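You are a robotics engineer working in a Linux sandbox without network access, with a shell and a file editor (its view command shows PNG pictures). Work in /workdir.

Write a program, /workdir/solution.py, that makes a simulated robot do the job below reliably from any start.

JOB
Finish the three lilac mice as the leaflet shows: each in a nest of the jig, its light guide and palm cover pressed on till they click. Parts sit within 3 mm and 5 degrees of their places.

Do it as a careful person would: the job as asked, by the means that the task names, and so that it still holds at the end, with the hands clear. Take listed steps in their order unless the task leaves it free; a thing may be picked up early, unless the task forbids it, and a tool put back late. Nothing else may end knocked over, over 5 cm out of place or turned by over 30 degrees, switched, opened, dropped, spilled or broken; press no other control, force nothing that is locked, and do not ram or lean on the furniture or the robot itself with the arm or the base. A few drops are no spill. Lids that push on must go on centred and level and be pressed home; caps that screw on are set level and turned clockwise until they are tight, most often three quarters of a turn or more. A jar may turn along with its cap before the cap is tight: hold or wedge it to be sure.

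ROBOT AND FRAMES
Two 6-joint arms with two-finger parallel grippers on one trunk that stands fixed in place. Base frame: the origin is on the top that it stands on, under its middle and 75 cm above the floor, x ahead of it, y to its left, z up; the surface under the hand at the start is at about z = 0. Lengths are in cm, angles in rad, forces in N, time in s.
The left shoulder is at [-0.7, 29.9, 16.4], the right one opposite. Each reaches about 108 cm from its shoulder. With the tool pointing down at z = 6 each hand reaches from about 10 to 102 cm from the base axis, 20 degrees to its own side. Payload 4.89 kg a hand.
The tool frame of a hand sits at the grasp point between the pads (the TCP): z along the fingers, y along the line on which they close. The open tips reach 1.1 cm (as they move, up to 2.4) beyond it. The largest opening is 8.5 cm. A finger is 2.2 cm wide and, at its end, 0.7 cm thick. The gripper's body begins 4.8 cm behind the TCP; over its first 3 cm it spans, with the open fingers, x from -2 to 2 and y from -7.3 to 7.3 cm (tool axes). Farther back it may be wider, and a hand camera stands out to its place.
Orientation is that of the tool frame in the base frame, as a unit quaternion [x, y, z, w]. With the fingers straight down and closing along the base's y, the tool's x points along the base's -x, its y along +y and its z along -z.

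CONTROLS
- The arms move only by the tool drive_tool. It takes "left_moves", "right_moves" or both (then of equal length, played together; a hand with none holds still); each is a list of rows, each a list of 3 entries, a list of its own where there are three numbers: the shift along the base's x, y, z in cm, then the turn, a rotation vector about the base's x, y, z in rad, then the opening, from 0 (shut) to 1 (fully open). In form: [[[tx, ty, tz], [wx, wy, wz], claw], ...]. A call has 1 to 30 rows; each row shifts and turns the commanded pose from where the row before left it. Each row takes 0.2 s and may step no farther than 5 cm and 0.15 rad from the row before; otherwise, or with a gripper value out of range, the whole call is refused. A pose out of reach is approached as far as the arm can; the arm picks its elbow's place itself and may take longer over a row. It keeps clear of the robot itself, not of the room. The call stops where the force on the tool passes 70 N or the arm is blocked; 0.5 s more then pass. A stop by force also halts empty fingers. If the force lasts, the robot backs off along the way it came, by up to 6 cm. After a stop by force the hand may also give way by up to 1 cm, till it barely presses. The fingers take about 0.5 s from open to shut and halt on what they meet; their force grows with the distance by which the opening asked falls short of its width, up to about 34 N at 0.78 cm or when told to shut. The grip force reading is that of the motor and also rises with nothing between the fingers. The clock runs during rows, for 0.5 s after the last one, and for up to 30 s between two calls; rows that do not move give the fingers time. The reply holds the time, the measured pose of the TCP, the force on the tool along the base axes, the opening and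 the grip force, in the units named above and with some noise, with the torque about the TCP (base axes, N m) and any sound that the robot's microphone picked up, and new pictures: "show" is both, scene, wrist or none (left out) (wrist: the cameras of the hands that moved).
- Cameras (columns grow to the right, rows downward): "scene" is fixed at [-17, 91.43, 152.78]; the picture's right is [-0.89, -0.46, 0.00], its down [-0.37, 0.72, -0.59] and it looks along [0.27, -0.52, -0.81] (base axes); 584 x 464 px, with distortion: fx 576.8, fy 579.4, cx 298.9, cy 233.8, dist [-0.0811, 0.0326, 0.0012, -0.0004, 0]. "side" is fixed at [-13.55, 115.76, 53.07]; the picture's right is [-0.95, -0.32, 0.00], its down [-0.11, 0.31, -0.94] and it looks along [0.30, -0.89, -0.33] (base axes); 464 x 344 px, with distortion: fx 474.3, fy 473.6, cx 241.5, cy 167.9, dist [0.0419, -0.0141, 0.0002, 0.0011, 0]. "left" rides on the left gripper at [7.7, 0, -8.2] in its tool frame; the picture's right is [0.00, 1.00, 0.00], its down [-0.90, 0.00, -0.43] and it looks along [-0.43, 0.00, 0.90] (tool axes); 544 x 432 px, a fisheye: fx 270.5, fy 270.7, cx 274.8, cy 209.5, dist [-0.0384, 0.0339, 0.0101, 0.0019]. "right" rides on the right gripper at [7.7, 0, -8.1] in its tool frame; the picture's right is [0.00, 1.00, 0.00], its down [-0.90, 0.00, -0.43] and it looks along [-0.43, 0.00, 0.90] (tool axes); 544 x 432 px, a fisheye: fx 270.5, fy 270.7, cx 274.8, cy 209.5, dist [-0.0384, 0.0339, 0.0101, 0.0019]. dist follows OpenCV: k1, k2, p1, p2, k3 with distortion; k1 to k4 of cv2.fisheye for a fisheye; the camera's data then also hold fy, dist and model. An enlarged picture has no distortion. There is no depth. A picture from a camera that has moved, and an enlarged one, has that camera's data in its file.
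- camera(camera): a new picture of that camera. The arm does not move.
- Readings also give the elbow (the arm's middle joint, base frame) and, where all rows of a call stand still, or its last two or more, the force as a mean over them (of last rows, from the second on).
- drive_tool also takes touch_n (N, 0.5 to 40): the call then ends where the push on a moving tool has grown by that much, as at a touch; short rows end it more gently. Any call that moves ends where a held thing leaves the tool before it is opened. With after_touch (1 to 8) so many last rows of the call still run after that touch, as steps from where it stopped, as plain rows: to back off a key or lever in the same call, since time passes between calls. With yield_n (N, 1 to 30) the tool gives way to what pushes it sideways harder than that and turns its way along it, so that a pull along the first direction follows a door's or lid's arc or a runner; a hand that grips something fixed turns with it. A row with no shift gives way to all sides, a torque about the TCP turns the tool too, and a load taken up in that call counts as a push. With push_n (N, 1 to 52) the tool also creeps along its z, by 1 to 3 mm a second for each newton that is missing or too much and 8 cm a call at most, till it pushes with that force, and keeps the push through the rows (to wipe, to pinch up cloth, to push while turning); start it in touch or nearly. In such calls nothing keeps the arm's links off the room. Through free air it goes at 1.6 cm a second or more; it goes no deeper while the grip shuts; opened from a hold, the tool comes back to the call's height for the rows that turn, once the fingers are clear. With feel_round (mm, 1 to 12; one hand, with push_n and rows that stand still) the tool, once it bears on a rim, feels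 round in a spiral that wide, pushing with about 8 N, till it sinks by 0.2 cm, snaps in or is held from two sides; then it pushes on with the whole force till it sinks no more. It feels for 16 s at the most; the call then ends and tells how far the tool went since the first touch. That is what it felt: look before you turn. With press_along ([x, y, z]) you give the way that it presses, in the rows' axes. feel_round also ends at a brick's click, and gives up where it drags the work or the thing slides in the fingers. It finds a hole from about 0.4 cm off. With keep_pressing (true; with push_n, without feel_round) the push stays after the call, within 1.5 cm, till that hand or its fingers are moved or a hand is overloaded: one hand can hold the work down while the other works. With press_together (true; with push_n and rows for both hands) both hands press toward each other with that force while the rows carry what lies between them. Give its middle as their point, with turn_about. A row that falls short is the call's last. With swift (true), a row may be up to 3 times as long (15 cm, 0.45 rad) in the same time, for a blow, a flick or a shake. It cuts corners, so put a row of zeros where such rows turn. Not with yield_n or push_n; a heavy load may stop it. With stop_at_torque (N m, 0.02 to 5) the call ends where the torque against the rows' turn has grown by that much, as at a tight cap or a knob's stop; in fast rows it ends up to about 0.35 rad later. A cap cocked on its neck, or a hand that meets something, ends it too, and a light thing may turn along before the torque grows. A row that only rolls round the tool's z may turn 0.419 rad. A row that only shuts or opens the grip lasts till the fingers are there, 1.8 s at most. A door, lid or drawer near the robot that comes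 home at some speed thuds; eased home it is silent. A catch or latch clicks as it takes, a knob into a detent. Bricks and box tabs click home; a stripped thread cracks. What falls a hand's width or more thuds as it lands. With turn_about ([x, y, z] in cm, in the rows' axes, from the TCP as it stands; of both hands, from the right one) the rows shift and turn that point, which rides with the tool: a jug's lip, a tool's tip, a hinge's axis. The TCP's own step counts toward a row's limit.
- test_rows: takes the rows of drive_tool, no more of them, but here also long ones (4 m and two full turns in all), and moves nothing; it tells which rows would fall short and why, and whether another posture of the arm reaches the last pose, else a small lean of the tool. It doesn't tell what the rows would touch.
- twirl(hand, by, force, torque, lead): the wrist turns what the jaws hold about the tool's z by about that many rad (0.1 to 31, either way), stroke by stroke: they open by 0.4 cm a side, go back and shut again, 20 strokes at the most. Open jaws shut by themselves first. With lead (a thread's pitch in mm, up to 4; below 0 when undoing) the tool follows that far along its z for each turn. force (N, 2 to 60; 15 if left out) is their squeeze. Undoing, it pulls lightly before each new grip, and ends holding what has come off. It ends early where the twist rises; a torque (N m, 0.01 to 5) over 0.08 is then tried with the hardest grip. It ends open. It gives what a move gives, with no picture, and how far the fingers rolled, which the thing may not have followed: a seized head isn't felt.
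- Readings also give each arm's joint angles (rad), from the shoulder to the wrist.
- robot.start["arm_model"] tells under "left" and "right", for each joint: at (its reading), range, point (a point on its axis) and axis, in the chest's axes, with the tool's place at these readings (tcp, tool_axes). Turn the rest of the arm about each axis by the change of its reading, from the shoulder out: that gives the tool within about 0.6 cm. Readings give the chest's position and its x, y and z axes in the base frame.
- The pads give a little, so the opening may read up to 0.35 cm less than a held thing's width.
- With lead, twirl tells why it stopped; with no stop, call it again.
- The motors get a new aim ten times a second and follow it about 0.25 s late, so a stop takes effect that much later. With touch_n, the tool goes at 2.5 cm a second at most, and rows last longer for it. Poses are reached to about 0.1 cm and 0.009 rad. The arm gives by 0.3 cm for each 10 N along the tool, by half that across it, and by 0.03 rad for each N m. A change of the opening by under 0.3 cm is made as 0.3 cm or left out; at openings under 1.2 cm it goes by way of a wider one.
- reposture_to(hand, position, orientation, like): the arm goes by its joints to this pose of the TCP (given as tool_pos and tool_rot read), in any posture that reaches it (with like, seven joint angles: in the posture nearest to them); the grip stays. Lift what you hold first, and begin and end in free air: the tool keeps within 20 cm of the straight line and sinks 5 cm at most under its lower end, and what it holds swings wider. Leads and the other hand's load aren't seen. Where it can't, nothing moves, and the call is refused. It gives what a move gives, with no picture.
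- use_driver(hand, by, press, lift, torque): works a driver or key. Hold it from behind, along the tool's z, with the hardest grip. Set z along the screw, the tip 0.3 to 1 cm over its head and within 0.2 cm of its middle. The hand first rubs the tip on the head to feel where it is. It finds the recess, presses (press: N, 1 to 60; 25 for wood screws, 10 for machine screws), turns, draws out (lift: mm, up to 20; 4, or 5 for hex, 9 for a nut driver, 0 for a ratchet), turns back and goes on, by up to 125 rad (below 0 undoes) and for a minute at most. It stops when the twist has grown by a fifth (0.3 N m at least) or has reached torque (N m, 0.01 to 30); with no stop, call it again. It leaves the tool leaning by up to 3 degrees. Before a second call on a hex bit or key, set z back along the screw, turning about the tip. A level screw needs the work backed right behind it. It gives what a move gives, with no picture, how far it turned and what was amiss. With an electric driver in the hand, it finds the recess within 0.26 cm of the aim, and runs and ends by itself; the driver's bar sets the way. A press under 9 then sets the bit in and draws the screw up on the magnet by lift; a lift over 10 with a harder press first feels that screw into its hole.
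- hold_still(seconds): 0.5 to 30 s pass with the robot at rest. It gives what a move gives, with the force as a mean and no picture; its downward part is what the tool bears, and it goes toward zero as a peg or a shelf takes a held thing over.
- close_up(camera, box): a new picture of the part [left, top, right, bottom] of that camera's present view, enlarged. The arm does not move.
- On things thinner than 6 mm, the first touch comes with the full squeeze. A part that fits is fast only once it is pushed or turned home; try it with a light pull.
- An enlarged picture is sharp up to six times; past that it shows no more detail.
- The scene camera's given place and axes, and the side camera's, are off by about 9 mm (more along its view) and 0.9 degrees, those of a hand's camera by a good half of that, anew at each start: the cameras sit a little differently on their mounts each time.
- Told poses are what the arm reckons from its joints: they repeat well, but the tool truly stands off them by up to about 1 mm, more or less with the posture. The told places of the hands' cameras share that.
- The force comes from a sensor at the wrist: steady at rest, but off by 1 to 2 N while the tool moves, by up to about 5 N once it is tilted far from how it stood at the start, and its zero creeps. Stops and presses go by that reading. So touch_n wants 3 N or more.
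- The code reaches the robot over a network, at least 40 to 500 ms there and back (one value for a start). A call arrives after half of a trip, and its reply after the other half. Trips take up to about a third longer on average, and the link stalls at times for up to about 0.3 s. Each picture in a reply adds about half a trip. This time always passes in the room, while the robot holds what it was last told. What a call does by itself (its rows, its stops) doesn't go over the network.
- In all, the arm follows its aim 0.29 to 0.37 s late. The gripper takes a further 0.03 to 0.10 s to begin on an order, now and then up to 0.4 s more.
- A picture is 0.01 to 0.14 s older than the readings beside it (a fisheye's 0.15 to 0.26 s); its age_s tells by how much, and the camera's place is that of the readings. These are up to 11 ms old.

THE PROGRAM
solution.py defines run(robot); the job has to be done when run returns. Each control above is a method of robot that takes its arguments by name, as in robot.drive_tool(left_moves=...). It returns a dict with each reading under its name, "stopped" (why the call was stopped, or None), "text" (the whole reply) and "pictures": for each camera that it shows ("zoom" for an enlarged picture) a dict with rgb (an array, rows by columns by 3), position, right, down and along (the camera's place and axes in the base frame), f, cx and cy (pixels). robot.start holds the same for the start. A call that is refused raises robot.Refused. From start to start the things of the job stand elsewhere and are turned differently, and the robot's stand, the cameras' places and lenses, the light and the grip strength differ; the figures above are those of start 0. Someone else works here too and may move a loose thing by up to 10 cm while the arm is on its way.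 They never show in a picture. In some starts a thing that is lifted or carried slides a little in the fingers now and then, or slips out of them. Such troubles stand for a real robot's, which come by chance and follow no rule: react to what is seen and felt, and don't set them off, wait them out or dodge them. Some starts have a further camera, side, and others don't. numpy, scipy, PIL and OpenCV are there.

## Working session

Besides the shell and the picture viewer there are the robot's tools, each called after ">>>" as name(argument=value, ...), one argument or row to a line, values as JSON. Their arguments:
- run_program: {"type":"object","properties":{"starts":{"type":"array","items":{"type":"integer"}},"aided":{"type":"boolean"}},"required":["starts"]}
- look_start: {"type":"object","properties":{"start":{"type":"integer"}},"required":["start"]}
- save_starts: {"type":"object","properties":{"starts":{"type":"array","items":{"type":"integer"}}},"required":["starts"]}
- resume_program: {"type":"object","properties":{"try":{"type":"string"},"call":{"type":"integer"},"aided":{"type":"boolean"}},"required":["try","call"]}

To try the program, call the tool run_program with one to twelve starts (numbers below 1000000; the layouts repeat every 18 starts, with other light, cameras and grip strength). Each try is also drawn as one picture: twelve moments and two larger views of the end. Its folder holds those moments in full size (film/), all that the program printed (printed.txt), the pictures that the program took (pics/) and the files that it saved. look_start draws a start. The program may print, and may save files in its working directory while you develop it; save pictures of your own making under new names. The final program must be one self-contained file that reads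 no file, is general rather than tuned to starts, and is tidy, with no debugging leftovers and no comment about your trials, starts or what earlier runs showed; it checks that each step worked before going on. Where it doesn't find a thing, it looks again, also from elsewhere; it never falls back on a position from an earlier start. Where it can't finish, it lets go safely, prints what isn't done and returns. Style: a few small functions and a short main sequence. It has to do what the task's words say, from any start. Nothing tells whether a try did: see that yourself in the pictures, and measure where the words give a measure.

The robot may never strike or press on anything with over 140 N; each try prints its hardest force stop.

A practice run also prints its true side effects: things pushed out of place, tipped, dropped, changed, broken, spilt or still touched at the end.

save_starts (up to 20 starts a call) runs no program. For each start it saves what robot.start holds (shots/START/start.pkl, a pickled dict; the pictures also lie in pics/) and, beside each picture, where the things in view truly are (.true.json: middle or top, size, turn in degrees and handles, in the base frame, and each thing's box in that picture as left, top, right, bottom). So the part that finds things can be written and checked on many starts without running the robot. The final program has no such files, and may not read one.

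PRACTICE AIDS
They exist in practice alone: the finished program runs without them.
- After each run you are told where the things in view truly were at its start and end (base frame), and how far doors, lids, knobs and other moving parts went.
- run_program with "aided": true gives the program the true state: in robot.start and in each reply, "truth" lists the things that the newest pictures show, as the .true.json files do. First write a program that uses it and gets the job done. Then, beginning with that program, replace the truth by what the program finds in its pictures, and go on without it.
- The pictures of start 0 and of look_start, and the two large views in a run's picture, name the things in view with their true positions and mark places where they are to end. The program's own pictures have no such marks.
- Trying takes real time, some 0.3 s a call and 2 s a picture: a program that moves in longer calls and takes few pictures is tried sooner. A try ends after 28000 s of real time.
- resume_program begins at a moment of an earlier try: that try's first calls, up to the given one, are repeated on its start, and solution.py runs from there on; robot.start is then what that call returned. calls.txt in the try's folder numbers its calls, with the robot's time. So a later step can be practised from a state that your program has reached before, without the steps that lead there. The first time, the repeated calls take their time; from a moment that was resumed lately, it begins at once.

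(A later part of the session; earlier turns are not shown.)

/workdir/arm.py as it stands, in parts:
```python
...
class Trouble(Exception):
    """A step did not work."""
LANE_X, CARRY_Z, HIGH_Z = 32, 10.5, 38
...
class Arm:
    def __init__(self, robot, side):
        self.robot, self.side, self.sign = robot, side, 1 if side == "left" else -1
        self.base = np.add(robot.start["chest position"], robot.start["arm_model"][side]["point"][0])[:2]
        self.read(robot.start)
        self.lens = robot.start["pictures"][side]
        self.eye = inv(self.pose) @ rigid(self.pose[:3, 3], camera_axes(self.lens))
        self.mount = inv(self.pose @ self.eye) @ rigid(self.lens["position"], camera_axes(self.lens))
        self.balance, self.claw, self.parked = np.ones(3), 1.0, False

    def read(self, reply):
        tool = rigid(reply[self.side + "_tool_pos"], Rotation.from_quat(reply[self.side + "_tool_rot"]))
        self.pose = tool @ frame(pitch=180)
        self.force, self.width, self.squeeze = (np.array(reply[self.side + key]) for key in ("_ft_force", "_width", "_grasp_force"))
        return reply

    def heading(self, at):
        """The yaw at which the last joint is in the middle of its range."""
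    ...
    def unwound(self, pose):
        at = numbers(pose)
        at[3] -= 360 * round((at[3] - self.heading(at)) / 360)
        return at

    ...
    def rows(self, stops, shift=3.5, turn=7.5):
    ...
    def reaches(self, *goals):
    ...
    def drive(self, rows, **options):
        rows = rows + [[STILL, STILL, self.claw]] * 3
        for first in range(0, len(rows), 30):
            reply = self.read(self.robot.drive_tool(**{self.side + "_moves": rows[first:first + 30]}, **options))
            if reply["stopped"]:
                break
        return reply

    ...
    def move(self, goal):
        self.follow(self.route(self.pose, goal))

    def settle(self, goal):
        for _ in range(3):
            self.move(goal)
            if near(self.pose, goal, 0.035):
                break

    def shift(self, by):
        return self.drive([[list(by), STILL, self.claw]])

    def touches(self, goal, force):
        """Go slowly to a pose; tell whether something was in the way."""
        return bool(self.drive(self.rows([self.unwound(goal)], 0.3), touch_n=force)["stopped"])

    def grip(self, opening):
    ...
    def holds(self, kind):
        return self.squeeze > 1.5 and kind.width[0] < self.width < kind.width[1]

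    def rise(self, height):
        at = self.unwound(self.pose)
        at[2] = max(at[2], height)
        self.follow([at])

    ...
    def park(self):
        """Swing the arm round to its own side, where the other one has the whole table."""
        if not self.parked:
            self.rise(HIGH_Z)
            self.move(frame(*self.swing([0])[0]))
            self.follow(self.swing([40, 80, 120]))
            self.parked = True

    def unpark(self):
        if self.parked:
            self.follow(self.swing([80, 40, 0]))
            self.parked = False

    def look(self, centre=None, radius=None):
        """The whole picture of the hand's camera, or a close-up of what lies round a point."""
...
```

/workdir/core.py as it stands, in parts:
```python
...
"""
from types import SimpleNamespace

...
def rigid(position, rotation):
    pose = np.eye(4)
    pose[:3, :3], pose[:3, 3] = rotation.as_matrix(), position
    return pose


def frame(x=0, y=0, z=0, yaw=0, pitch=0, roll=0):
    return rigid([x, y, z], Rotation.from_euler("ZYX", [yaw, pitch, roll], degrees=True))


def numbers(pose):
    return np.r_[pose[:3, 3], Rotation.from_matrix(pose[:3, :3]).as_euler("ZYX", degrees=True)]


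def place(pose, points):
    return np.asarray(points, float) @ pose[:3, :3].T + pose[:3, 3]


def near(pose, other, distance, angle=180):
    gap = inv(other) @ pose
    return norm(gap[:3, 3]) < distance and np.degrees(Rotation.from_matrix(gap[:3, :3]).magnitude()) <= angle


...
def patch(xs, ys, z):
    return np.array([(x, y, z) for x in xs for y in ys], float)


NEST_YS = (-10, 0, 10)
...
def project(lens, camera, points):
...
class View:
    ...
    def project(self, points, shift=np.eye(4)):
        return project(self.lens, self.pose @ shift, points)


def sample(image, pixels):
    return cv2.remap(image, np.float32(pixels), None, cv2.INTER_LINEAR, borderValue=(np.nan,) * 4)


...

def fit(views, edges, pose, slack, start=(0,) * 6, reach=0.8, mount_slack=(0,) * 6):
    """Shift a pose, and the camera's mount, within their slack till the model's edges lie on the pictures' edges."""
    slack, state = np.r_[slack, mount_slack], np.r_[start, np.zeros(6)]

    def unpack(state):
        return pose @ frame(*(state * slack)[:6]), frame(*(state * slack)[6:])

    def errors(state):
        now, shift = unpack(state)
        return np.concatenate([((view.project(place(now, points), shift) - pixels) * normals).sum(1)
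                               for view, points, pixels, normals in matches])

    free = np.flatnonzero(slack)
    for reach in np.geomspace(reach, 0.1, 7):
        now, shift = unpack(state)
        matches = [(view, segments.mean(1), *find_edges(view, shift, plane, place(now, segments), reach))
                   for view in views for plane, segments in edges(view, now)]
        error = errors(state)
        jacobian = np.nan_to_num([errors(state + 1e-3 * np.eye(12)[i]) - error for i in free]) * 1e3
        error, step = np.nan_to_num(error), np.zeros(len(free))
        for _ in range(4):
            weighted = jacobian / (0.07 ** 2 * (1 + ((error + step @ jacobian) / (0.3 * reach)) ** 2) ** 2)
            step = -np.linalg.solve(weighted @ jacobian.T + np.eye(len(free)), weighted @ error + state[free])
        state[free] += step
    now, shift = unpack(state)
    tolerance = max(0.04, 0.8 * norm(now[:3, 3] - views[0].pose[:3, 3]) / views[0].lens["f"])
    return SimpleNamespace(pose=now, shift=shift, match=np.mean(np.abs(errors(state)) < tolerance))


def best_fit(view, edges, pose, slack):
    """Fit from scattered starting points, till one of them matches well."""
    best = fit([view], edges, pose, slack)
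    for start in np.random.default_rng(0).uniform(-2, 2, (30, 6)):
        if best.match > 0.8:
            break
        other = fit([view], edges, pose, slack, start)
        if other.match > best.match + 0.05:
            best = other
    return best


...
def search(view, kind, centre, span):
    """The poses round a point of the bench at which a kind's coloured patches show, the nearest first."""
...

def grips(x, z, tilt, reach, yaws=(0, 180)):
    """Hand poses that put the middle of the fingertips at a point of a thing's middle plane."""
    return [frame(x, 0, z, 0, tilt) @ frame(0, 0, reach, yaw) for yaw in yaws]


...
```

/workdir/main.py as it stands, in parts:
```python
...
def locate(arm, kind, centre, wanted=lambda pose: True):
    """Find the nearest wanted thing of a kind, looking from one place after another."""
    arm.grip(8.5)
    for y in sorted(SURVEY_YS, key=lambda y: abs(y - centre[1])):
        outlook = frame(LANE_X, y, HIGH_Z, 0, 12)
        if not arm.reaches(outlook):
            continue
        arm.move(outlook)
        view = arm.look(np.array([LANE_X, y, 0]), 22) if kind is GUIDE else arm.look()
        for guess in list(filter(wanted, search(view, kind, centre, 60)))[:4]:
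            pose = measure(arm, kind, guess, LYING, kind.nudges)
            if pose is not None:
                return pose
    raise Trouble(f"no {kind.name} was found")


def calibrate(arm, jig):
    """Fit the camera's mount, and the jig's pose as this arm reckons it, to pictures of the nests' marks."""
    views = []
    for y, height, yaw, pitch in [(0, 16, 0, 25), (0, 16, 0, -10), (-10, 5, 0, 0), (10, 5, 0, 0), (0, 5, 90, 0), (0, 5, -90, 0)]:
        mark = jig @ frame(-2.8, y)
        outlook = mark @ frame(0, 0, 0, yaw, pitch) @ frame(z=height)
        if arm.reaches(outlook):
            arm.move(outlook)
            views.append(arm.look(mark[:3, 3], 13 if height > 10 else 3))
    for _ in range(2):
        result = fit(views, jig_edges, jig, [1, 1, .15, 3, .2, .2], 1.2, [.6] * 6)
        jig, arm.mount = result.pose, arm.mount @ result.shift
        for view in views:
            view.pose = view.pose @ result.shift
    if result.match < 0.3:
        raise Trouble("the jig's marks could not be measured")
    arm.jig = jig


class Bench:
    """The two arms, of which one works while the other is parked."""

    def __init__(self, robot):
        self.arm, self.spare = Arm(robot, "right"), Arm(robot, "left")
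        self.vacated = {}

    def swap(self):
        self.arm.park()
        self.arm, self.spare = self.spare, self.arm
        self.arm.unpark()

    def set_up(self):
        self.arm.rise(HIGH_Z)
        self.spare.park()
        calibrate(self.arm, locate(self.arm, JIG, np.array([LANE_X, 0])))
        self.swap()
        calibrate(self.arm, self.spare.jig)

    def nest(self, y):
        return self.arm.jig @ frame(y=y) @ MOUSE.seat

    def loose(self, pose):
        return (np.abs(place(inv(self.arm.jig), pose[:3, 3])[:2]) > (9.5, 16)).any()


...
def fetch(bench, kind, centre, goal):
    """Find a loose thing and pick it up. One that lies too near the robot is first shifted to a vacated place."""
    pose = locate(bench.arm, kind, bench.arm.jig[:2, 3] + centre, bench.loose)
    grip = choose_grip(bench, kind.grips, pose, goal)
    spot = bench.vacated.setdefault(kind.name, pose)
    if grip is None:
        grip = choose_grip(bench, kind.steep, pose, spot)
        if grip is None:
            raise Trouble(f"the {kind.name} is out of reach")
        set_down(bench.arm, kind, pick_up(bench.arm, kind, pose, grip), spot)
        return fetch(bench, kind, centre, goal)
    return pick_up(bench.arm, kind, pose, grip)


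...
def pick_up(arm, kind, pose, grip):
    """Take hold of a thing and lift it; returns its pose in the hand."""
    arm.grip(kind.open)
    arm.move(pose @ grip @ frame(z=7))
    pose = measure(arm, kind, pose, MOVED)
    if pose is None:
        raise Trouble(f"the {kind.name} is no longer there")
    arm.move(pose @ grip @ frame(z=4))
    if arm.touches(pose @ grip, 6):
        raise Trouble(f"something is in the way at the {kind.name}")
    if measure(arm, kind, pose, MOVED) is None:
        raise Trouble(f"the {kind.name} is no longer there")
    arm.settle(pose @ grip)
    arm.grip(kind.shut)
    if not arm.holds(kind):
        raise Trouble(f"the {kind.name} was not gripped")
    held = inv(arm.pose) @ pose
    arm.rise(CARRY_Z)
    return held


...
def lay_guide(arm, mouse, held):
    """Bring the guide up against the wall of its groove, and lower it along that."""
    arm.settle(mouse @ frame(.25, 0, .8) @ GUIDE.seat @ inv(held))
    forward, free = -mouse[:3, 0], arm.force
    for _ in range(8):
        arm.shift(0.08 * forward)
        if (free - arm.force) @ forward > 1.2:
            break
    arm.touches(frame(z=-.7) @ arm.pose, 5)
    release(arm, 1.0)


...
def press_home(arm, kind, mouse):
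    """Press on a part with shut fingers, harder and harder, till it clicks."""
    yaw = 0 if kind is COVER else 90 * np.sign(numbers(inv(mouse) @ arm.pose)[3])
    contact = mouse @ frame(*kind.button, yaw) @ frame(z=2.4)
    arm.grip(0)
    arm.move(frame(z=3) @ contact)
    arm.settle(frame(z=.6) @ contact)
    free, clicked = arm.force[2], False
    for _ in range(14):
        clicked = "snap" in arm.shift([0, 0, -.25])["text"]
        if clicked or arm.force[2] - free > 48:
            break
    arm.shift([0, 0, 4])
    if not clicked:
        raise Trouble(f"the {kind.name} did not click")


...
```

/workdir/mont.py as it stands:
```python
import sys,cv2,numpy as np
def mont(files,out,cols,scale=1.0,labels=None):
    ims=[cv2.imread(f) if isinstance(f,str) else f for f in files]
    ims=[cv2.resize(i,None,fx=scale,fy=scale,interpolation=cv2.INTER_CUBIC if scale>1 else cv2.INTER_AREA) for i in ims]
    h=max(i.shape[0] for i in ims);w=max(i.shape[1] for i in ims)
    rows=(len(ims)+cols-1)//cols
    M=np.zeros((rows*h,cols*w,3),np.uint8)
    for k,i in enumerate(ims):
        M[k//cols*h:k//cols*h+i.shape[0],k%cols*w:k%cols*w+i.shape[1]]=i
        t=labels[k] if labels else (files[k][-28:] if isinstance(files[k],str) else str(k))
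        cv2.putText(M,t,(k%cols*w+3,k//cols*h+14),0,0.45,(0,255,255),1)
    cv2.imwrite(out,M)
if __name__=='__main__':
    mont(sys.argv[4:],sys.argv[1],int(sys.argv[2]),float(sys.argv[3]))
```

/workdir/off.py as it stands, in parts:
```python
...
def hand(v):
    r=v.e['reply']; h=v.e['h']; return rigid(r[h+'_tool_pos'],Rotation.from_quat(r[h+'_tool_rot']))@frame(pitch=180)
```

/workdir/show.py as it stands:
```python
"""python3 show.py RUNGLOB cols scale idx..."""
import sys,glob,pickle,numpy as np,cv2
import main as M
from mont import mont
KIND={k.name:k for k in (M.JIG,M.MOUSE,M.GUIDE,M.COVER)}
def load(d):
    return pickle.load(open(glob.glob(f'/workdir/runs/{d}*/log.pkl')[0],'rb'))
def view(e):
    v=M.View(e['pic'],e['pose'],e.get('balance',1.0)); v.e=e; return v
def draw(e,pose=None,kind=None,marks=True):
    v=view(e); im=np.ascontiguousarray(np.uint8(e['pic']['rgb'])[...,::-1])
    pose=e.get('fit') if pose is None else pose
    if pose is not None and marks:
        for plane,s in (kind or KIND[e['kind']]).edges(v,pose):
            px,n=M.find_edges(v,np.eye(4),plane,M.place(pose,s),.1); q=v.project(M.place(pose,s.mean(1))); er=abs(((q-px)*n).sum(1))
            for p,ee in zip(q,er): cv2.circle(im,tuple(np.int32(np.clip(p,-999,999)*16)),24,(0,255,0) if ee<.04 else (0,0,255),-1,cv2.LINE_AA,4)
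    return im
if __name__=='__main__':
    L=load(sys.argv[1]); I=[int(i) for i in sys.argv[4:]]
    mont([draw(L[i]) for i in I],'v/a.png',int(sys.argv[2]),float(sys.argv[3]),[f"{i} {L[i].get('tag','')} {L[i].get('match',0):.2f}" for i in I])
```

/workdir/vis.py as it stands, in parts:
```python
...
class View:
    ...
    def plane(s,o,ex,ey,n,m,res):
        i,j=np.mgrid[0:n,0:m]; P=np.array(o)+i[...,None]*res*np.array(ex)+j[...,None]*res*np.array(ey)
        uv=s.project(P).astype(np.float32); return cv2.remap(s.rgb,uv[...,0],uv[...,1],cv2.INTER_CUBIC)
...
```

```bash
cd /workdir && cat core.py arm.py steps.py > main.py && cat > t3.py <<'EOF'
from show import *
import time
np.set_printoptions(suppress=True,linewidth=200,precision=2)
KEY={'mouse':'lilac mouse','light guide':'guide','palm cover':'cover'}
def err(e,kind,pose):
    T=[t for t in (e['truth'] or []) if KEY[kind.name] in t['name'] and 'size' in t]
    if not T: return np.full(4,np.nan)
    c=M.place(pose,[0,0,1.9 if kind.name=='mouse' else 0]); t=min(T,key=lambda t:np.linalg.norm(c-t['centre']))
    return np.r_[c-t['centre'],(M.numbers(pose)[3]-t['yaw']-90+180)%360-180]
ALL=[dict(e,run=d) for d in sorted(glob.glob('runs/02[01]_*')) if not d.endswith('_start4') for e in pickle.load(open(d+'/log.pkl','rb'))]
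def test(tag,kind,slack,n=60,sel=lambda e:True):
    E=[e for e in ALL if e.get('tag')==tag and e.get('kind')==kind.name and sel(e)][:n]
    R=np.array([np.r_[r.match,err(e,kind,r.pose),M.numbers(np.linalg.inv(e['fit'])@r.pose)[4:]] for e in E for r in [M.fit([view(e)],kind.edges,e['guess'],slack)]])
    print(tag,kind.name,slack,len(E),'match',np.percentile(R[:,0],[0,10,50]),'mean',np.nanmean(R[:,1:],0),'p90',np.nanpercentile(abs(R[:,1:]),90,0))
if __name__=='__main__':
    far=lambda e:e['hand'][2,3]-e['fit'][2,3]>6
    nearr=lambda e:not far(e)
    for k,s in ((M.MOUSE,[.6,.6,.5,8,5,5]),(M.GUIDE,[.5,1.3,.3,8,1,1]),(M.COVER,[.6,.6,.5,10,5,5])):
        for sel in (far,nearr):
            test('pick_up',k,s,sel=sel); test('pick_up',k,[1,1,.03,10,.5,.5],sel=sel)
    for k in (M.GUIDE,M.COVER):
        test('fit_part',k,[.3,.3,.1,3,.5,.5]); test('fit_part',k,[.5,.5,.3,5,5,5])
    test('nested_mouse',M.MOUSE,[.3,.3,.1,3,.5,.5],200); test('nested_mouse',M.MOUSE,[.6,.6,.5,8,5,5],200)
EOF
python3 t3.py
```

```text
pick_up mouse [0.6, 0.6, 0.5, 8, 5, 5] 40 match [0.95 1.   1.  ] mean [ 0.01  0.    0.03 -0.05  0.08  0.03] p90 [0.07 0.08 0.06 0.49 0.31 0.19]
pick_up mouse [1, 1, 0.03, 10, 0.5, 0.5] 40 match [0.86 0.95 0.98] mean [-0.02  0.    0.09 -0.06  0.   -0.  ] p90 [0.12 0.1  0.14 0.48 0.   0.  ]
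pick_up mouse [0.6, 0.6, 0.5, 8, 5, 5] 40 match [0.61 0.77 1.  ] mean [ 0.01 -0.    0.   -0.05  0.15  0.01] p90 [0.09 0.08 0.06 0.48 0.37 0.15]
pick_up mouse [1, 1, 0.03, 10, 0.5, 0.5] 40 match [0.54 0.7  0.95] mean [-0.05 -0.01  0.07 -0.06  0.   -0.  ] p90 [0.21 0.15 0.13 0.49 0.   0.  ]
pick_up light guide [0.5, 1.3, 0.3, 8, 1, 1] 34 match [0.57 0.93 0.97] mean [ 0.03  0.11 -0.06  0.01 -0.03 -0.  ] p90 [0.1  0.11 0.13 0.24 0.19 0.05]
pick_up light guide [1, 1, 0.03, 10, 0.5, 0.5] 34 match [0.56 0.93 0.96] mean [ 0.03  0.09 -0.    0.01  0.01 -0.04] p90 [0.1  0.11 0.04 0.23 0.05 0.09]
pick_up light guide [0.5, 1.3, 0.3, 8, 1, 1] 34 match [0.61 0.99 0.99] mean [ 0.04  0.26 -0.2   0.07 -0.03 -0.14] p90 [0.11 0.27 0.27 0.23 0.14 0.2 ]
pick_up light guide [1, 1, 0.03, 10, 0.5, 0.5] 34 match [0.61 0.79 0.81] mean [ 0.03  0.19 -0.    0.08  0.01 -0.  ] p90 [0.1  0.2  0.04 0.25 0.02 0.02]
pick_up palm cover [0.6, 0.6, 0.5, 10, 5, 5] 33 match [1. 1. 1.] mean [ 0.04 -0.    0.01  0.02  0.11 -0.24] p90 [0.12 0.08 0.06 0.38 0.29 0.51]
pick_up palm cover [1, 1, 0.03, 10, 0.5, 0.5] 33 match [0.96 1.   1.  ] mean [ 0.04 -0.    0.    0.02  0.    0.  ] p90 [0.13 0.08 0.08 0.41 0.   0.  ]
pick_up palm cover [0.6, 0.6, 0.5, 10, 5, 5] 33 match [0.97 0.98 1.  ] mean [ 0.04 -0.   -0.01 -0.01  0.01 -0.23] p90 [0.12 0.08 0.07 0.41 0.17 0.4 ]
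pick_up palm cover [1, 1, 0.03, 10, 0.5, 0.5] 33 match [0.76 0.95 1.  ] mean [ 0.03 -0.01 -0.    0.05  0.   -0.  ] p90 [0.12 0.08 0.07 0.43 0.   0.  ]
fit_part light guide [0.3, 0.3, 0.1, 3, 0.5, 0.5] 60 match [0.61 0.64 0.8 ] mean [ 0.04  0.01  0.02  0.11 -0.    0.04] p90 [0.1  0.07 0.1  0.58 0.02 0.09]
fit_part light guide [0.5, 0.5, 0.3, 5, 5, 5] 60 match [0.61 0.64 1.  ] mean [ 0.04  0.   -0.08  0.19  0.02 -2.15] p90 [ 0.1   0.07  0.51  0.73  0.49 17.96]
fit_part palm cover [0.3, 0.3, 0.1, 3, 0.5, 0.5] 60 match [0.88 0.89 0.99] mean [ 0.08  0.01 -0.02  0.01  0.   -0.  ] p90 [0.14 0.08 0.12 0.54 0.   0.  ]
fit_part palm cover [0.5, 0.5, 0.3, 5, 5, 5] 60 match [0.75 0.82 0.99] mean [-0.    0.01  0.06  0.01 -1.27 -0.03] p90 [0.29 0.08 0.28 0.58 6.63 0.21]
nested_mouse mouse [0.3, 0.3, 0.1, 3, 0.5, 0.5] 167 match [0.82 0.85 0.95] mean [ 0.01 -0.01  0.04  0.01  0.   -0.  ] p90 [0.08 0.08 0.12 0.42 0.   0.  ]
nested_mouse mouse [0.6, 0.6, 0.5, 8, 5, 5] 167 match [0.83 0.85 0.95] mean [ 0.01 -0.02  0.04 -0.   -0.1  -0.06] p90 [0.08 0.08 0.11 0.41 0.29 0.29]
```

```bash
cd /workdir && python3 - <<'EOF'
import json,glob,numpy as np
for s in range(18):
    T={}
    for f in glob.glob(f'shots/{s}/pics/*.true.json'):
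        d=json.load(open(f)); d=d if isinstance(d,list) else d.get('things',d)
        for t in d:
            if 'size' in t: T[(t['name'],tuple(t.get('centre',t.get('middle'))))]=t
    L=[t for t in T.values() if 'leaf' in t['name']]
    print(s,[(t['centre'],t['size'],t['yaw']) for t in L],[(t['centre'][:2],round(t['yaw']+90)) for t in T.values() if 'lilac mouse' in t['name']])
EOF
```

```text
0 [([65.3, -10.2, 13.3], [42.0, 19.3, 26.5], -90.0)] [([26.8, 18.0], 68), ([42.2, 19.2], 71), ([23.6, 35.3], 266)]
1 [([58.0, -10.0, 13.3], [42.0, 19.3, 26.5], -82.0)] [([31.9, 17.0], 28), ([18.2, 31.6], 156), ([37.8, 37.4], 266)]
2 [([65.5, -10.6, 13.3], [42.0, 19.3, 26.5], -96.0)] [([13.8, 1.0], 62), ([30.1, 35.3], 21), ([49.9, 48.2], 244)]
3 [([55.9, 6.8, 13.3], [42.0, 19.3, 26.5], -90.0)] [([21.3, 15.9], 36), ([24.4, 29.7], 4), ([44.5, 42.4], -1)]
4 [([65.6, 0.2, 13.3], [42.0, 19.3, 26.5], -88.0)] [([30.3, 33.0], -17), ([13.9, 3.5], 119), ([38.4, 47.7], -53)]
5 [([59.1, -6.7, 13.3], [42.0, 19.3, 26.5], -95.0)] [([23.6, 20.2], 191), ([48.1, 22.2], 13), ([29.8, 38.5], 6)]
6 [([64.4, 3.4, 13.3], [42.0, 19.3, 26.5], -91.0)] [([21.1, 11.2], 20), ([43.5, 16.3], 225), ([21.5, 36.8], -57)]
7 [([58.7, -10.1, 13.3], [42.0, 19.3, 26.5], -81.0)] [([26.9, 20.9], 214), ([53.9, 21.6], 109), ([23.0, 40.0], 186)]
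8 [([58.0, 24.2, 13.3], [42.0, 19.3, 26.5], -88.0)] [([9.9, 24.9], 43), ([32.8, 61.5], 8), ([14.9, 72.9], 43)]
9 [([60.7, 1.7, 13.3], [42.0, 19.3, 26.5], -85.0)] [([44.7, 41.4], 179), ([21.9, 13.6], 132), ([37.2, 25.2], 241)]
10 [([63.3, -7.0, 13.3], [42.0, 19.3, 26.5], -92.0)] [([42.6, 18.4], 179), ([14.1, 10.5], -9), ([21.8, 36.2], 227)]
11 [([62.8, -10.9, 13.3], [42.0, 19.3, 26.5], -84.0)] [([41.6, 11.8], 8), ([33.0, 24.4], 178), ([53.5, 32.6], -63)]
12 [([64.5, -17.3, 13.3], [42.0, 19.3, 26.5], -87.0)] [([45.4, 12.5], 9), ([34.3, 25.1], 10), ([41.5, 39.0], 18)]
13 [([56.2, 5.3, 13.3], [42.0, 19.3, 26.5], -87.0)] [([5.2, 18.4], 178), ([21.7, 42.6], -10), ([29.9, 54.7], 15)]
14 [([60.9, 0.9, 13.3], [42.0, 19.3, 26.5], -95.0)] [([41.3, 20.6], 125), ([10.9, 0.2], -76), ([22.6, 37.0], 55)]
15 [([54.0, -2.2, 13.3], [42.0, 19.3, 26.5], -92.0)] [([34.0, 19.1], -22), ([13.7, 26.8], 184), ([40.3, 39.0], -68)]
16 [([60.5, 7.1, 13.3], [42.0, 19.3, 26.5], -74.0)] [([13.8, 0.6], 239), ([38.0, 27.1], 249), ([39.6, 48.7], 37)]
17 [([56.0, -9.3, 13.3], [42.0, 19.3, 26.5], -81.0)] [([13.2, -8.8], 83), ([13.8, 26.4], 164), ([35.2, 46.3], 156)]
```

```bash
cd /workdir && cat > t4.py <<'EOF'
from t3 import *
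for k,slacks in ((M.GUIDE,[[.3,.3,.15,3,1,1],[.5,1.3,.3,8,1,1]]),(M.COVER,[[.3,.3,.15,3,1,1],[.6,.6,.5,10,5,5]])):
    E=[e for e in ALL if e.get('tag')=='fit_part' and e.get('kind')==k.name]
    for s in slacks:
        R=np.array([np.r_[r.match,M.numbers(np.linalg.inv(e['guess'])@r.pose),e['reply'][e['h']+'_width']<.5] for e in E for r in [M.best_fit(view(e),k.edges,e['guess'],s)]])
        for p in (0,1):
            Q=R[R[:,-1]==p,:-1]; print(k.name,s,'pressed' if p else 'laid',len(Q)); print('   med',np.median(Q,0),'\n   min',Q.min(0),'\n   max',Q.max(0))
        if k is M.COVER: print([(e['run'][5:],r[:-1].round(2).tolist()) for e,r in zip(E,R) if abs(r[1]-np.median(R[:,1]))>.3])
EOF
python3 t4.py; grep -h snap runs/021_start2/spy.txt | head -2 | cut -c1-250
```

```text
light guide [0.3, 0.3, 0.15, 3, 1, 1] laid 33
   med [ 1.    0.01  0.02  0.09 -0.03 -0.07  0.28] 
   min [ 1.   -0.03 -0.02  0.07 -1.25 -0.22  0.2 ] 
   max [1.   0.04 0.08 0.13 1.17 0.28 0.33]
light guide [0.3, 0.3, 0.15, 3, 1, 1] pressed 33
   med [ 0.71  0.02 -0.02 -0.01  0.17  0.01  0.01] 
   min [ 0.61 -0.04 -1.22 -0.19 -0.8  -0.19 -0.38] 
   max [ 0.79  0.05  0.08 -0.    0.92  0.42  0.02]
light guide [0.5, 1.3, 0.3, 8, 1, 1] laid 33
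   med [ 1.    0.01  0.01  0.13 -0.02 -0.06  0.12] 
   min [ 1.   -0.03 -0.04  0.09 -1.26 -0.23  0.07] 
   max [1.   0.04 0.07 0.17 1.17 0.29 0.15]
light guide [0.5, 1.3, 0.3, 8, 1, 1] pressed 33
   med [ 0.71  0.02 -0.79 -0.06  0.17  0.01 -0.01] 
   min [ 0.66 -0.04 -1.38 -0.12 -0.83 -0.29 -0.02] 
   max [ 0.78  0.05  0.09 -0.01  1.06  0.43  0.01]
palm cover [0.3, 0.3, 0.15, 3, 1, 1] laid 31
   med [ 1.    0.05  0.    0.18 -0.13 -0.4   0.  ] 
   min [ 0.98  0.02 -0.08 -0.04 -1.18 -0.54 -0.06] 
   max [1.   0.55 0.05 0.19 1.91 0.03 0.12]
palm cover [0.3, 0.3, 0.15, 3, 1, 1] pressed 30
   med [ 0.93  0.08  0.02  0.06  0.15 -0.16 -0.02] 
   min [ 0.88  0.04 -0.02  0.03 -0.74 -0.28 -0.1 ] 
   max [ 1.    0.12  0.2   0.1   1.17 -0.02  0.13]
[('021_start3', [1.0, 0.55, -0.08, -0.04, 1.91, -0.54, 0.07])]
palm cover [0.6, 0.6, 0.5, 10, 5, 5] laid 31
   med [ 1.    0.04  0.    0.2  -0.14 -0.37 -0.02] 
   min [ 0.98  0.01 -0.08 -0.06 -1.26 -0.84 -0.12] 
   max [1.   0.55 0.04 0.22 2.19 0.01 0.23]
palm cover [0.6, 0.6, 0.5, 10, 5, 5] pressed 30
   med [ 0.9   0.06  0.01  0.09  0.14 -0.2  -0.03] 
   min [ 0.81 -0.32 -0.02  0.04 -0.78 -6.79 -0.72] 
   max [1.   0.11 0.2  0.36 1.39 0.   0.38]
[('020_start15', [0.88, -0.28, 0.04, 0.33, -0.08, -6.38, -0.72]), ('021_start15', [0.82, -0.31, -0.01, 0.34, -0.18, -6.79, -0.22]), ('021_start17', [0.81, -0.26, 0.01, 0.34, 0.16, -6.68, 0.01]), ('021_start2', [0.88, -0.28, 0.0, 0.34, -0.01, -6.23, -0.39]), ('021_start2', [0.89, -0.3, 0.06, 0.32, 0.08, -6.29, -0.39]), ('021_start3', [1.0, 0.55, -0.08, -0.06, 2.19, -0.84, 0.23]), ('021_start5', [0.84, -0.32, 0.0, 0.36, 0.04, -6.57, -0.16]), ('021_start7', [0.87, -0.28, 0.02, 0.31, 0.22, -6.12, 0.38])]
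176    l 4  t 343.6 p [38.96, -10.19, 7.26] F [-3.2, 2.7, 20.7] w 0.0 g 30.2 heard: snap
226    l 4  t 429.3 p [39.0, -0.12, 7.26] F [-5.1, 2.2, 23.6] w 0.0 g 30.4 heard: snap
```

```bash
cd /workdir && python3 - <<'EOF'
import re
s=open('core.py').read()
s=s.replace('''def fit(views, edges, pose, slack, start=(0,) * 6, reach=0.8, mount_slack=(0,) * 6):
    """Shift a pose, and the camera's mount, within their slack till the model's edges lie on the pictures' edges."""
    slack, state = np.r_[slack, mount_slack], np.r_[start, np.zeros(6)]
''','''def fit(views, edges, pose, slack, start=(), reach=0.8):
    """Shift a pose (six slacks), and the camera's mount (six more), till the model's edges lie on the pictures' edges."""
    slack, state = (np.r_[values, np.zeros(12 - len(values))] for values in (slack, start))
''')
s=s.replace("return SimpleNamespace(pose=now, shift=shift, match=","return SimpleNamespace(pose=now, shift=shift, state=state, match=")
s=s.replace('''def best_fit(view, edges, pose, slack):
    """Fit from scattered starting points, till one of them matches well."""
    best = fit([view], edges, pose, slack)
    for start in np.random.default_rng(0).uniform(-2, 2, (30, 6)):
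        if best.match > 0.8:
''','''def best_fit(view, edges, pose, slack):
    """Fit from scattered starting points, till one of them matches well."""
    best = fit([view], edges, pose, slack)
    for start in np.random.default_rng(0).uniform(-2, 2, (30, 6)):
        if best.match > 0.82:
''')
i=s.index('def grips(')
s=s[:i]+'''def grip_at(x, z, tilt, reach, yaw):
    """The hand's pose that puts the middle of the fingertips at a point of a thing's middle plane."""
    return frame(x, 0, z, 0, tilt) @ frame(0, 0, reach, yaw)


def mouse_grips(yaw, *tilts):
    return [grip_at(max(1.3, 1.8 - 1.7 * lean), 0.95 + 0.45 * abs(lean), tilt, 1.75, yaw)
            for tilt, lean in zip(tilts, np.sin(np.radians(tilts)))]


def cover_grips(*tilts):
    return [frame(pitch=9) @ grip_at(-1.2, -0.95 + 1.1 * abs(lean), tilt, 1.85, yaw)
            for tilt, lean in zip(tilts, np.sin(np.radians(tilts))) for yaw in (0, 180)]


JIG = SimpleNamespace(
    name="jig", edges=jig_edges, rest=frame(z=1), radius=15, yaws=range(-20, 21, 2), score=0.6, nudges=[],
    patches=[("mark", True, patch([-2.8, -3.6, -2], NEST_YS, 1)), ("grey", True, patch([0, 3, 5], NEST_YS, 1)),
             ("grey", True, patch([-8.5, 8.5], range(-14, 15, 4), 1)), ("grey", False, patch([-11, 11], range(-14, 15, 4), 1))],
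    lying=([1, 1, 0, 4, 0, 0], 0.4))
MOUSE = SimpleNamespace(
    name="mouse", edges=mouse_edges, rest=frame(), radius=8, yaws=range(0, 360, 8), score=0.4, nudges=[],
    patches=[("lilac", True, patch([-2, -.5, -1.2, -3, -4, -4.8], [-2.1, 2.1], 3)),
             ("black", True, patch([1.2, 2, 3, 4], [-1.8, 0, 1.8], 2.6)),
             ("lilac", False, patch([-4.5, -3.5, -2.5, -1.5, -.5], [-.5, .5], 3.1)),
             ("lilac", False, np.r_[patch([-5, -3, -1], [-4.2, 4.2], 2.3), patch([-7.3], [-2, 0, 2], 2.3)])],
    lying=([.6, .6, .5, 8, 5, 5], 0.58), in_hand=([.6, .1, .6, 2, 12, 2], 0.55),
    grips=[mouse_grips(0, 0, 10, -10), mouse_grips(0, 20, -20)],
    steep=[mouse_grips(180, 0, -20, 20) + mouse_grips(0, 30, 40) + mouse_grips(180, -30, -35)],
    open=8.5, shut=0, width=(6.2, 6.9), supply=(5, 30), seat=frame(.65))
GUIDE = SimpleNamespace(
    name="light guide", edges=guide_edges, rest=frame(z=1.6), radius=5, yaws=range(-90, 90, 6), score=0.7, nudges=[],
    patches=[("pink", True, patch([0], [0, -.8, .8, -1.6, 1.6, -2.2, 2.2], 2.3)),
             ("pink", False, np.r_[patch([-1.8, 1.8], [-2, 0, 2], 2.3), patch([0], [-4.2, 4.2], 2.3)]),
             ("lilac", False, patch([-1, 1], [-2, 0, 2], 2.3))],
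    lying=([.5, 1.3, .3, 8, 1, 1], 0.6), in_hand=([.05, .6, .15, 1, 1, 5], 0.42),
    grips=[[grip_at(0, .7, 0, 2.4, yaw) for yaw in (90, -90)]], steep=[],
    open=2.2, shut=0, width=(.15, .6), supply=(8, -24), seat=frame(1.07, 0, 2.77), button=(1.3, 0, 4.05))
COVER = SimpleNamespace(
    name="palm cover", edges=cover_edges, rest=frame(z=1.6, pitch=-9), radius=5, yaws=range(0, 360, 15), score=0.7,
    nudges=[frame(pitch=9) @ frame(yaw=yaw, pitch=-9) for yaw in range(40, 360, 40)],
    patches=[("lilac", True, patch([0, -1.6, -.8, .8, 1.5], [0, -.6, .6], 2.2)),
             ("lilac", True, patch([-1.8, -.8, .2], [-2.4, 2.4], 1.8)),
             ("lilac", False, np.r_[patch([-3.4], [-2, 0, 2], 1.6), patch([-1.5, .5], [-4.1, 4.1], 1.6),
                                    patch([2.6], [-2.7, 2.7], 1.6), patch([3.4], [0], 1.6)])],
    lying=([.6, .6, .5, 10, 5, 5], 0.7), in_hand=([.5, .1, .5, 2, 12, 2], 0.6),
    grips=[cover_grips(0, 10)], steep=[cover_grips(20, -15, 30, -30, 40)],
    open=7.5, shut=5.75, width=(5.6, 6.8), supply=(8, -33), seat=frame(3.88, 0, 2.43), button=(3.5, 0, 3.95))
'''
open('core.py','w').write(s)

s=open('arm.py').read()
s=s.replace('''        self.balance, self.claw, self.parked = np.ones(3), 1.0, False
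''','''        self.balance, self.claw, self.parked = np.ones(3), 1.0, False
        self.jig = self.taken_at = None
''')
s=s.replace('''        self.read(robot.start)
''','''        self.clicked = False
        self.read(robot.start)
''')
s=s.replace('''        return reply

    def heading''','''        self.clicked |= "snap" in reply.get("text", "")
        return reply

    def heading''')
s=s.replace('''        if reply["stopped"]:
            raise Trouble(f"the {self.side} arm was stopped: {reply['stopped']}")
''','''        if reply["stopped"] or not near(self.pose, frame(*stops[-1]), 1, 5):
            raise Trouble(f"the {self.side} arm did not arrive: {reply['stopped'] or 'out of reach'}")
''')
s=s.replace('''    def touches(self, goal, force):
        """Go slowly to a pose; tell whether something was in the way."""
        return bool(self.drive(self.rows([self.unwound(goal)], 0.3), touch_n=force)["stopped"])
''','''    def touches(self, goal, force, step=0.3):
        """Go slowly to a pose; tell whether something was in the way."""
        return bool(self.drive(self.rows([self.unwound(goal)], step), touch_n=force)["stopped"])
''')
open('arm.py','w').write(s)
EOF
cat > steps.py <<'EOF'


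# ---------------------------------------------------------------- finding things

SURVEY_YS = range(-36, 63, 14)
PLATE_COLOUR = np.array([133, 140, 146])


def measure(arm, kind, guess, limits=None, nudges=()):
    """The pose of a thing near a guess, from a close-up."""
    slack, least_match = limits or kind.lying
    view = arm.look(guess[:3, 3], kind.radius)
    if nudges:
        fits = [fit([view], kind.edges, guess @ nudge, slack) for nudge in (frame(), *nudges)]
        guess = max(fits, key=lambda result: result.match).pose
    best = best_fit(view, kind.edges, guess, slack)
    if best.match < least_match:
        raise Trouble(f"the {kind.name} is not where it was expected")
    return best.pose


def locate(arm, kind, centre, taken=()):
    """Find the thing of a kind that is nearest to a point and not at a taken place, looking from one place after another."""
    arm.grip(8.5)
    for y in sorted(SURVEY_YS, key=lambda y: abs(y - centre[1])):
        outlook = frame(LANE_X, y, HIGH_Z, 0, 12)
        if not arm.reaches(outlook):
            continue
        arm.move(outlook)
        view = arm.look(np.array([LANE_X, y, 0]), 22) if kind is GUIDE else arm.look()
        guesses = [guess for guess in search(view, kind, centre, 60) if not any(near(guess, pose, 3) for pose in taken)]
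        for guess in guesses[:4]:
            with suppress(Trouble):
                return measure(arm, kind, guess, nudges=kind.nudges)
    raise Trouble(f"no {kind.name} was found")


def calibrate(arm, jig):
    """Fit the camera's mount and colours, and the jig's pose as this arm reckons it, to pictures of the empty jig."""
    views, state = [], ()
    for y, height, yaw, pitch in [(0, 16, 0, 25), (0, 16, 0, -10), (-10, 5, 0, 0), (10, 5, 0, 0), (0, 5, 90, 0), (0, 5, -90, 0)]:
        mark = jig @ frame(-2.8, y)
        outlook = mark @ frame(0, 0, 0, yaw, pitch) @ frame(z=height)
        if arm.reaches(outlook):
            arm.move(outlook)
            views.append(arm.look(mark[:3, 3], 13 if height > 10 else 3))
            result = fit(views, jig_edges, jig, [1, 1, .15, 3, .2, .2] + [.6] * 6, state, reach=1.2)
            state = result.state
    if len(views) < 4 or result.match < 0.3:
        raise Trouble("the jig's marks could not be measured")
    arm.jig, arm.mount = result.pose, arm.mount @ result.shift
    plate = place(arm.jig, patch(range(-6, 7, 2), range(-12, 13, 2), 0))[None]
    colour = np.nanmedian(np.hstack([sample(view.rgb, view.project(plate, result.shift)) for view in views[:2]]), axis=(0, 1))
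    arm.balance = arm.balance * PLATE_COLOUR / colour


class Bench:
    """The two arms, of which one works while the other is parked."""

    def __init__(self, robot):
        self.arm, self.spare = Arm(robot, "right"), Arm(robot, "left")
        self.vacated = {}

    def swap(self):
        self.arm.park()
        self.arm, self.spare = self.spare, self.arm
        self.arm.unpark()

    def set_up(self):
        self.arm.rise(HIGH_Z)
        self.spare.park()
        jig = locate(self.arm, JIG, np.array([LANE_X, 6]))
        calibrate(self.arm, jig)
        self.swap()
        calibrate(self.arm, self.spare.jig)

    def nest(self, y):
        return self.arm.jig @ frame(y=y) @ MOUSE.seat

    def seat(self, kind, y):
        return self.nest(y) if kind is MOUSE else self.nest(y) @ kind.seat


# ---------------------------------------------------------------- picking up and setting down

def choose_grip(bench, tiers, pose, goals):
    """A grip with which the working arm, or else the other, reaches both a thing and one of its goals."""
    for tier in tiers:
        for swap in (False, True):
            if swap:
                bench.swap()
            for grip in sorted(tier, key=lambda grip: len(tier) == 2 and place(pose @ grip, [-8, 0, 0])[0] > pose[0, 3] + 3):
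                for goal in sorted(goals, key=lambda goal: (goal @ grip)[0, 2]):
                    if bench.arm.reaches(pose @ grip @ frame(z=7), pose @ grip, goal @ grip):
                        return grip, goal
    return None, None


def pick_up(arm, kind, pose, grip):
    """Take hold of a thing and lift it; returns its pose in the hand."""
    arm.grip(kind.open)
    arm.move(pose @ grip @ frame(z=7))
    pose = measure(arm, kind, pose)
    arm.move(pose @ grip @ frame(z=4))
    if arm.touches(pose @ grip, 6):
        raise Trouble(f"something is in the way at the {kind.name}")
    if not near(measure(arm, kind, pose), pose, 0.6, 6):
        raise Trouble(f"the {kind.name} has moved")
    arm.settle(pose @ grip)
    arm.grip(kind.shut)
    if not arm.holds(kind):
        raise Trouble(f"the {kind.name} was not gripped")
    arm.taken_at, arm.clicked = arm.pose, False
    arm.rise(CARRY_Z)
    return inv(grip)


def check_hold(arm, kind, held):
    """The pose of a thing in the hand, which changes when it slides."""
    if not arm.holds(kind):
        raise Trouble(f"the {kind.name} has slipped out")
    return inv(arm.pose) @ measure(arm, kind, arm.pose @ held, kind.in_hand)


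def hover(arm, kind, held, goal):
    """Bring a held thing to just over its goal; returns its pose in the hand."""
    arm.move(frame(z=5.5) @ goal @ inv(held))
    held = check_hold(arm, kind, held)
    if arm.touches(frame(z=2.4) @ goal @ inv(held), 8, 0.5):
        raise Trouble(f"something is in the way of the {kind.name}")
    return check_hold(arm, kind, held)


def release(arm, opening):
    arm.grip(opening)
    arm.taken_at = None
    arm.move(arm.pose @ frame(z=5))


def set_down(arm, kind, held, goal):
    arm.settle(frame(z=1.2) @ goal @ inv(held))
    arm.touches(frame(z=-.3) @ goal @ inv(held), 5)
    release(arm, min(kind.open, 7.8))


def let_go(arm):
    """Put back what the hand still holds, and lift it clear."""
    if arm.taken_at is not None and arm.squeeze > 1.5 and arm.width > 0.15:
        arm.rise(CARRY_Z)
        arm.move(frame(z=4) @ arm.taken_at)
        arm.touches(arm.taken_at, 4)
    arm.grip(arm.width + 1.2)
    arm.taken_at = None
    arm.rise(CARRY_Z)


def fetch(bench, kind, pose, goal):
    """Pick a thing up. One that lies too awkwardly to go straight to its goal is first shifted to a vacated place."""
    grip, _ = choose_grip(bench, kind.grips, pose, [goal])
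    spot = bench.vacated.setdefault(kind.name, pose)
    if grip is None:
        grip, spot = choose_grip(bench, kind.steep, pose, [spot, turned(spot, 180)])
        if grip is not None:
            held = pick_up(bench.arm, kind, pose, grip)
            set_down(bench.arm, kind, hover(bench.arm, kind, held, spot), spot)
            pose, (grip, _) = spot, choose_grip(bench, kind.grips, spot, [goal])
    if grip is None:
        raise Trouble(f"the {kind.name} is out of reach")
    return pick_up(bench.arm, kind, pose, grip)


# ---------------------------------------------------------------- putting together

def seated(arm, kind, seat):
    pose = measure(arm, kind, seat)
    if not near(pose, seat, 0.4, 4):
        raise Trouble(f"the {kind.name} lies askew")
    return pose


def lay_guide(arm, mouse, held):
    """Bring the guide up against the wall of its groove, and lower it along that."""
    arm.settle(mouse @ frame(.25, 0, .8) @ GUIDE.seat @ inv(held))
    forward, free = -mouse[:3, 0], arm.force
    for _ in range(8):
        arm.shift(0.08 * forward)
        if (free - arm.force) @ forward > 1.2:
            break
    arm.touches(frame(z=-.7) @ arm.pose, 5)
    release(arm, 1.0)


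def lay_cover(arm, mouse, held):
    """Lower the cover just behind the guide."""
    goal = mouse @ frame(.07) @ COVER.seat @ inv(held)
    arm.settle(frame(z=1.2) @ goal)
    arm.touches(frame(z=.1) @ goal, 4, 0.15)
    arm.settle(frame(z=arm.pose[2, 3] - goal[2, 3]) @ goal)
    release(arm, 7.5)


def press_home(arm, kind, mouse):
    """Press on a part with shut fingers, harder and harder, till it clicks."""
    yaw = 0 if kind is COVER else 90 * np.sign(numbers(inv(mouse) @ arm.pose)[3])
    contact = mouse @ frame(*kind.button, yaw) @ frame(z=2.4)
    arm.grip(0)
    arm.move(frame(z=3) @ contact)
    arm.settle(frame(z=.6) @ contact)
    free = arm.force[2]
    for _ in range(14):
        if arm.clicked or arm.force[2] - free > 48:
            break
        arm.shift([0, 0, -.25])
    arm.shift([0, 0, 4])
    if not arm.clicked:
        raise Trouble(f"the {kind.name} did not click")


def assemble(bench, kind, held, y):
    """Put a held mouse into a nest, or a held part onto the mouse in that nest."""
    arm, nest = bench.arm, bench.nest(y)
    held = hover(arm, kind, held, bench.seat(kind, y))
    if kind is MOUSE:
        set_down(arm, kind, held, nest)
        seated(arm, kind, nest)
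        return
    (lay_guide if kind is GUIDE else lay_cover)(arm, seated(arm, MOUSE, nest), held)
    mouse = seated(arm, MOUSE, nest)
    seated(arm, kind, mouse @ kind.seat)
    press_home(arm, kind, mouse)


def find_again(bench, kind, y):
    """After a mishap: look for the thing at its seat, and then round about."""
    arm, seat = bench.arm, bench.seat(kind, y)
    arm.grip(8.5)
    with suppress(Trouble):
        arm.move(seat @ kind.grips[0][0] @ frame(z=7))
        return measure(arm, kind, seat)
    return locate(arm, kind, seat[:2, 3], [bench.seat(kind, other) for other in NEST_YS if other < y])


def install(bench, kind, y):
    for attempt in range(6):
        try:
            if attempt:
                pose = find_again(bench, kind, y)
            else:
                pose = locate(bench.arm, kind, bench.arm.jig[:2, 3] + kind.supply, [bench.seat(kind, other) for other in NEST_YS])
            return assemble(bench, kind, fetch(bench, kind, pose, bench.seat(kind, y)), y)
        except Trouble as trouble:
            print(f"Trying again: {trouble}.")
            let_go(bench.arm)
    raise Trouble(f"the {kind.name} could not be fitted")


def run(robot):
    bench, to_do = Bench(robot), [(kind, y) for kind in (MOUSE, GUIDE, COVER) for y in NEST_YS]
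    try:
        bench.set_up()
        while to_do:
            install(bench, *to_do[0])
            to_do.pop(0)
    except (Trouble, robot.Refused) as trouble:
        print(f"Stopped: {trouble}. Not done:", ", ".join(f"{kind.name} {NEST_YS.index(y) + 1}" for kind, y in to_do))
    with suppress(Trouble, robot.Refused):
        let_go(bench.arm)
        bench.arm.rise(HIGH_Z)
EOF
python3 - <<'EOF'
s=open('/workdir/core.py').read()
s=s.replace("from types import SimpleNamespace","from contextlib import suppress\nfrom types import SimpleNamespace")
s=s.replace('''def near(pose''','''def turned(pose, yaw):
    """A pose turned on the spot, about the vertical."""
    return rigid(pose[:3, 3], Rotation.from_matrix((frame(yaw=yaw) @ pose)[:3, :3]))


def near(pose''')
open('/workdir/core.py','w').write(s)
EOF
```

```text
(no output)
```

```bash
cd /workdir && cat core.py arm.py steps.py > main.py && python3 - <<'EOF'
import json,glob,pickle,numpy as np
import main as M
st=pickle.load(open('shots/0/start.pkl','rb'))
print(np.round(st['arm_model']['left']['range'],2).tolist())
np.set_printoptions(suppress=True,precision=1)
for s in range(18):
    T={}
    for f in glob.glob(f'shots/{s}/pics/*.true.json'):
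        d=json.load(open(f)); d=d if isinstance(d,list) else d.get('things',d)
        for t in d:
            if 'size' in t: T[(t['name'],tuple(t['centre']))]=t
    L=[t for t in T.values() if 'leaf' in t['name']][0]
    F=M.frame(*L['centre'][:2],0,L['yaw']+90)
    P=M.place(F,[(-9.65*(1-h/26.5),y,h) for h in np.arange(0,26.6,.5) for y in np.arange(-21,21.1,.5)])
    G=[t['centre'] for t in T.values() if 'guide' in t['name']]; C=[t['centre'] for t in T.values() if 'cover' in t['name']]
    g=np.mean(G,0); jig=g+[0,23.8,0]
    d=lambda p:np.linalg.norm(P-p,axis=1).min()
    ring=lambda c:min(d(np.array([c[0]+8*np.cos(a),c[1]+8*np.sin(a),c[2]+9])) for a in np.arange(0,6.28,.2))
    print(s,len(G),len(C),'jig',jig[:2],'cover cam',np.array([ring(c) for c in C]).min().round(1),'nest180',np.array([d(np.array([jig[0]+3.3+7.7,jig[1]+y,12.4])) for y in (-10,0,10)]).min().round(1),
      'mice',np.array([ring(np.array(t['centre'])) for t in T.values() if 'lilac mouse' in t['name']]).min().round(1),'yaws',[round(t['yaw']) for t in T.values() if 'cover' in t['name'] or 'guide' in t['name']])
EOF
```

```text
[[-2.97, 2.97], [-1.66, 1.95], [0.0, 0.0], [0.03, 2.86], [-1.15, 4.76], [-2.97, 2.97], [-3.05, 3.05]]
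0 3 3 jig [ 37. -10.] cover cam 9.6 nest180 11.4 mice 10.8 yaws [-90, -89, -90, -92, -90, -82]
1 3 3 jig [32. -5.] cover cam 8.5 nest180 7.2 mice 10.4 yaws [-90, -87, -90, -93, -90, -83]
2 3 3 jig [37.  0.] cover cam 3.7 nest180 11.6 mice 30.8 yaws [-90, -95, -90, -87, -90, -92]
3 3 3 jig [32. -5.] cover cam 17.5 nest180 7.3 mice 7.7 yaws [-90, -95, -90, -92, -90, -76]
4 3 3 jig [37.  0.] cover cam 11.7 nest180 11.4 mice 22.1 yaws [-90, -95, -90, -89, -90, -87]
5 3 3 jig [32.  0.] cover cam 4.7 nest180 10.0 mice 2.4 yaws [-90, -95, -90, -87, -90, -83]
6 3 3 jig [ 37. -10.] cover cam 20.5 nest180 10.4 mice 7.0 yaws [-90, -95, -90, -79, -90, -90]
7 3 3 jig [32. -5.] cover cam 8.6 nest180 7.5 mice 4.5 yaws [-90, -86, -90, -89, -90, -82]
8 3 3 jig [32. 25.] cover cam 7.3 nest180 8.9 mice 16.5 yaws [-90, -93, -90, -90, -90, -88]
9 3 3 jig [ 37. -10.] cover cam 19.1 nest180 7.2 mice 7.9 yaws [-90, -89, -90, -99, -90, -87]
10 3 3 jig [ 37. -10.] cover cam 10.3 nest180 9.1 mice 7.8 yaws [-90, -94, -90, -89, -90, -86]
11 3 3 jig [ 37. -10.] cover cam 9.3 nest180 7.9 mice 5.3 yaws [-90, -94, -90, -83, -90, -86]
12 3 3 jig [ 37. -10.] cover cam 7.7 nest180 9.8 mice 7.1 yaws [-90, -92, -90, -84, -90, -60]
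13 3 3 jig [27.  5.] cover cam 12.2 nest180 11.8 mice 23.4 yaws [-90, -95, -90, -87, -90, -85]
14 3 3 jig [32. -5.] cover cam 15.1 nest180 10.6 mice 7.1 yaws [-90, -93, -90, -87, -90, -88]
15 2 3 jig [31.1 -5. ] cover cam 12.2 nest180 5.9 mice 6.6 yaws [-94, -90, -96, -90, -84]
16 3 3 jig [37.  0.] cover cam 16.4 nest180 5.7 mice 3.2 yaws [-90, -96, -90, -92, -90, -105]
17 3 3 jig [32. -5.] cover cam 8.4 nest180 5.1 mice 26.8 yaws [-90, -92, -90, -94, -90, -88]
```

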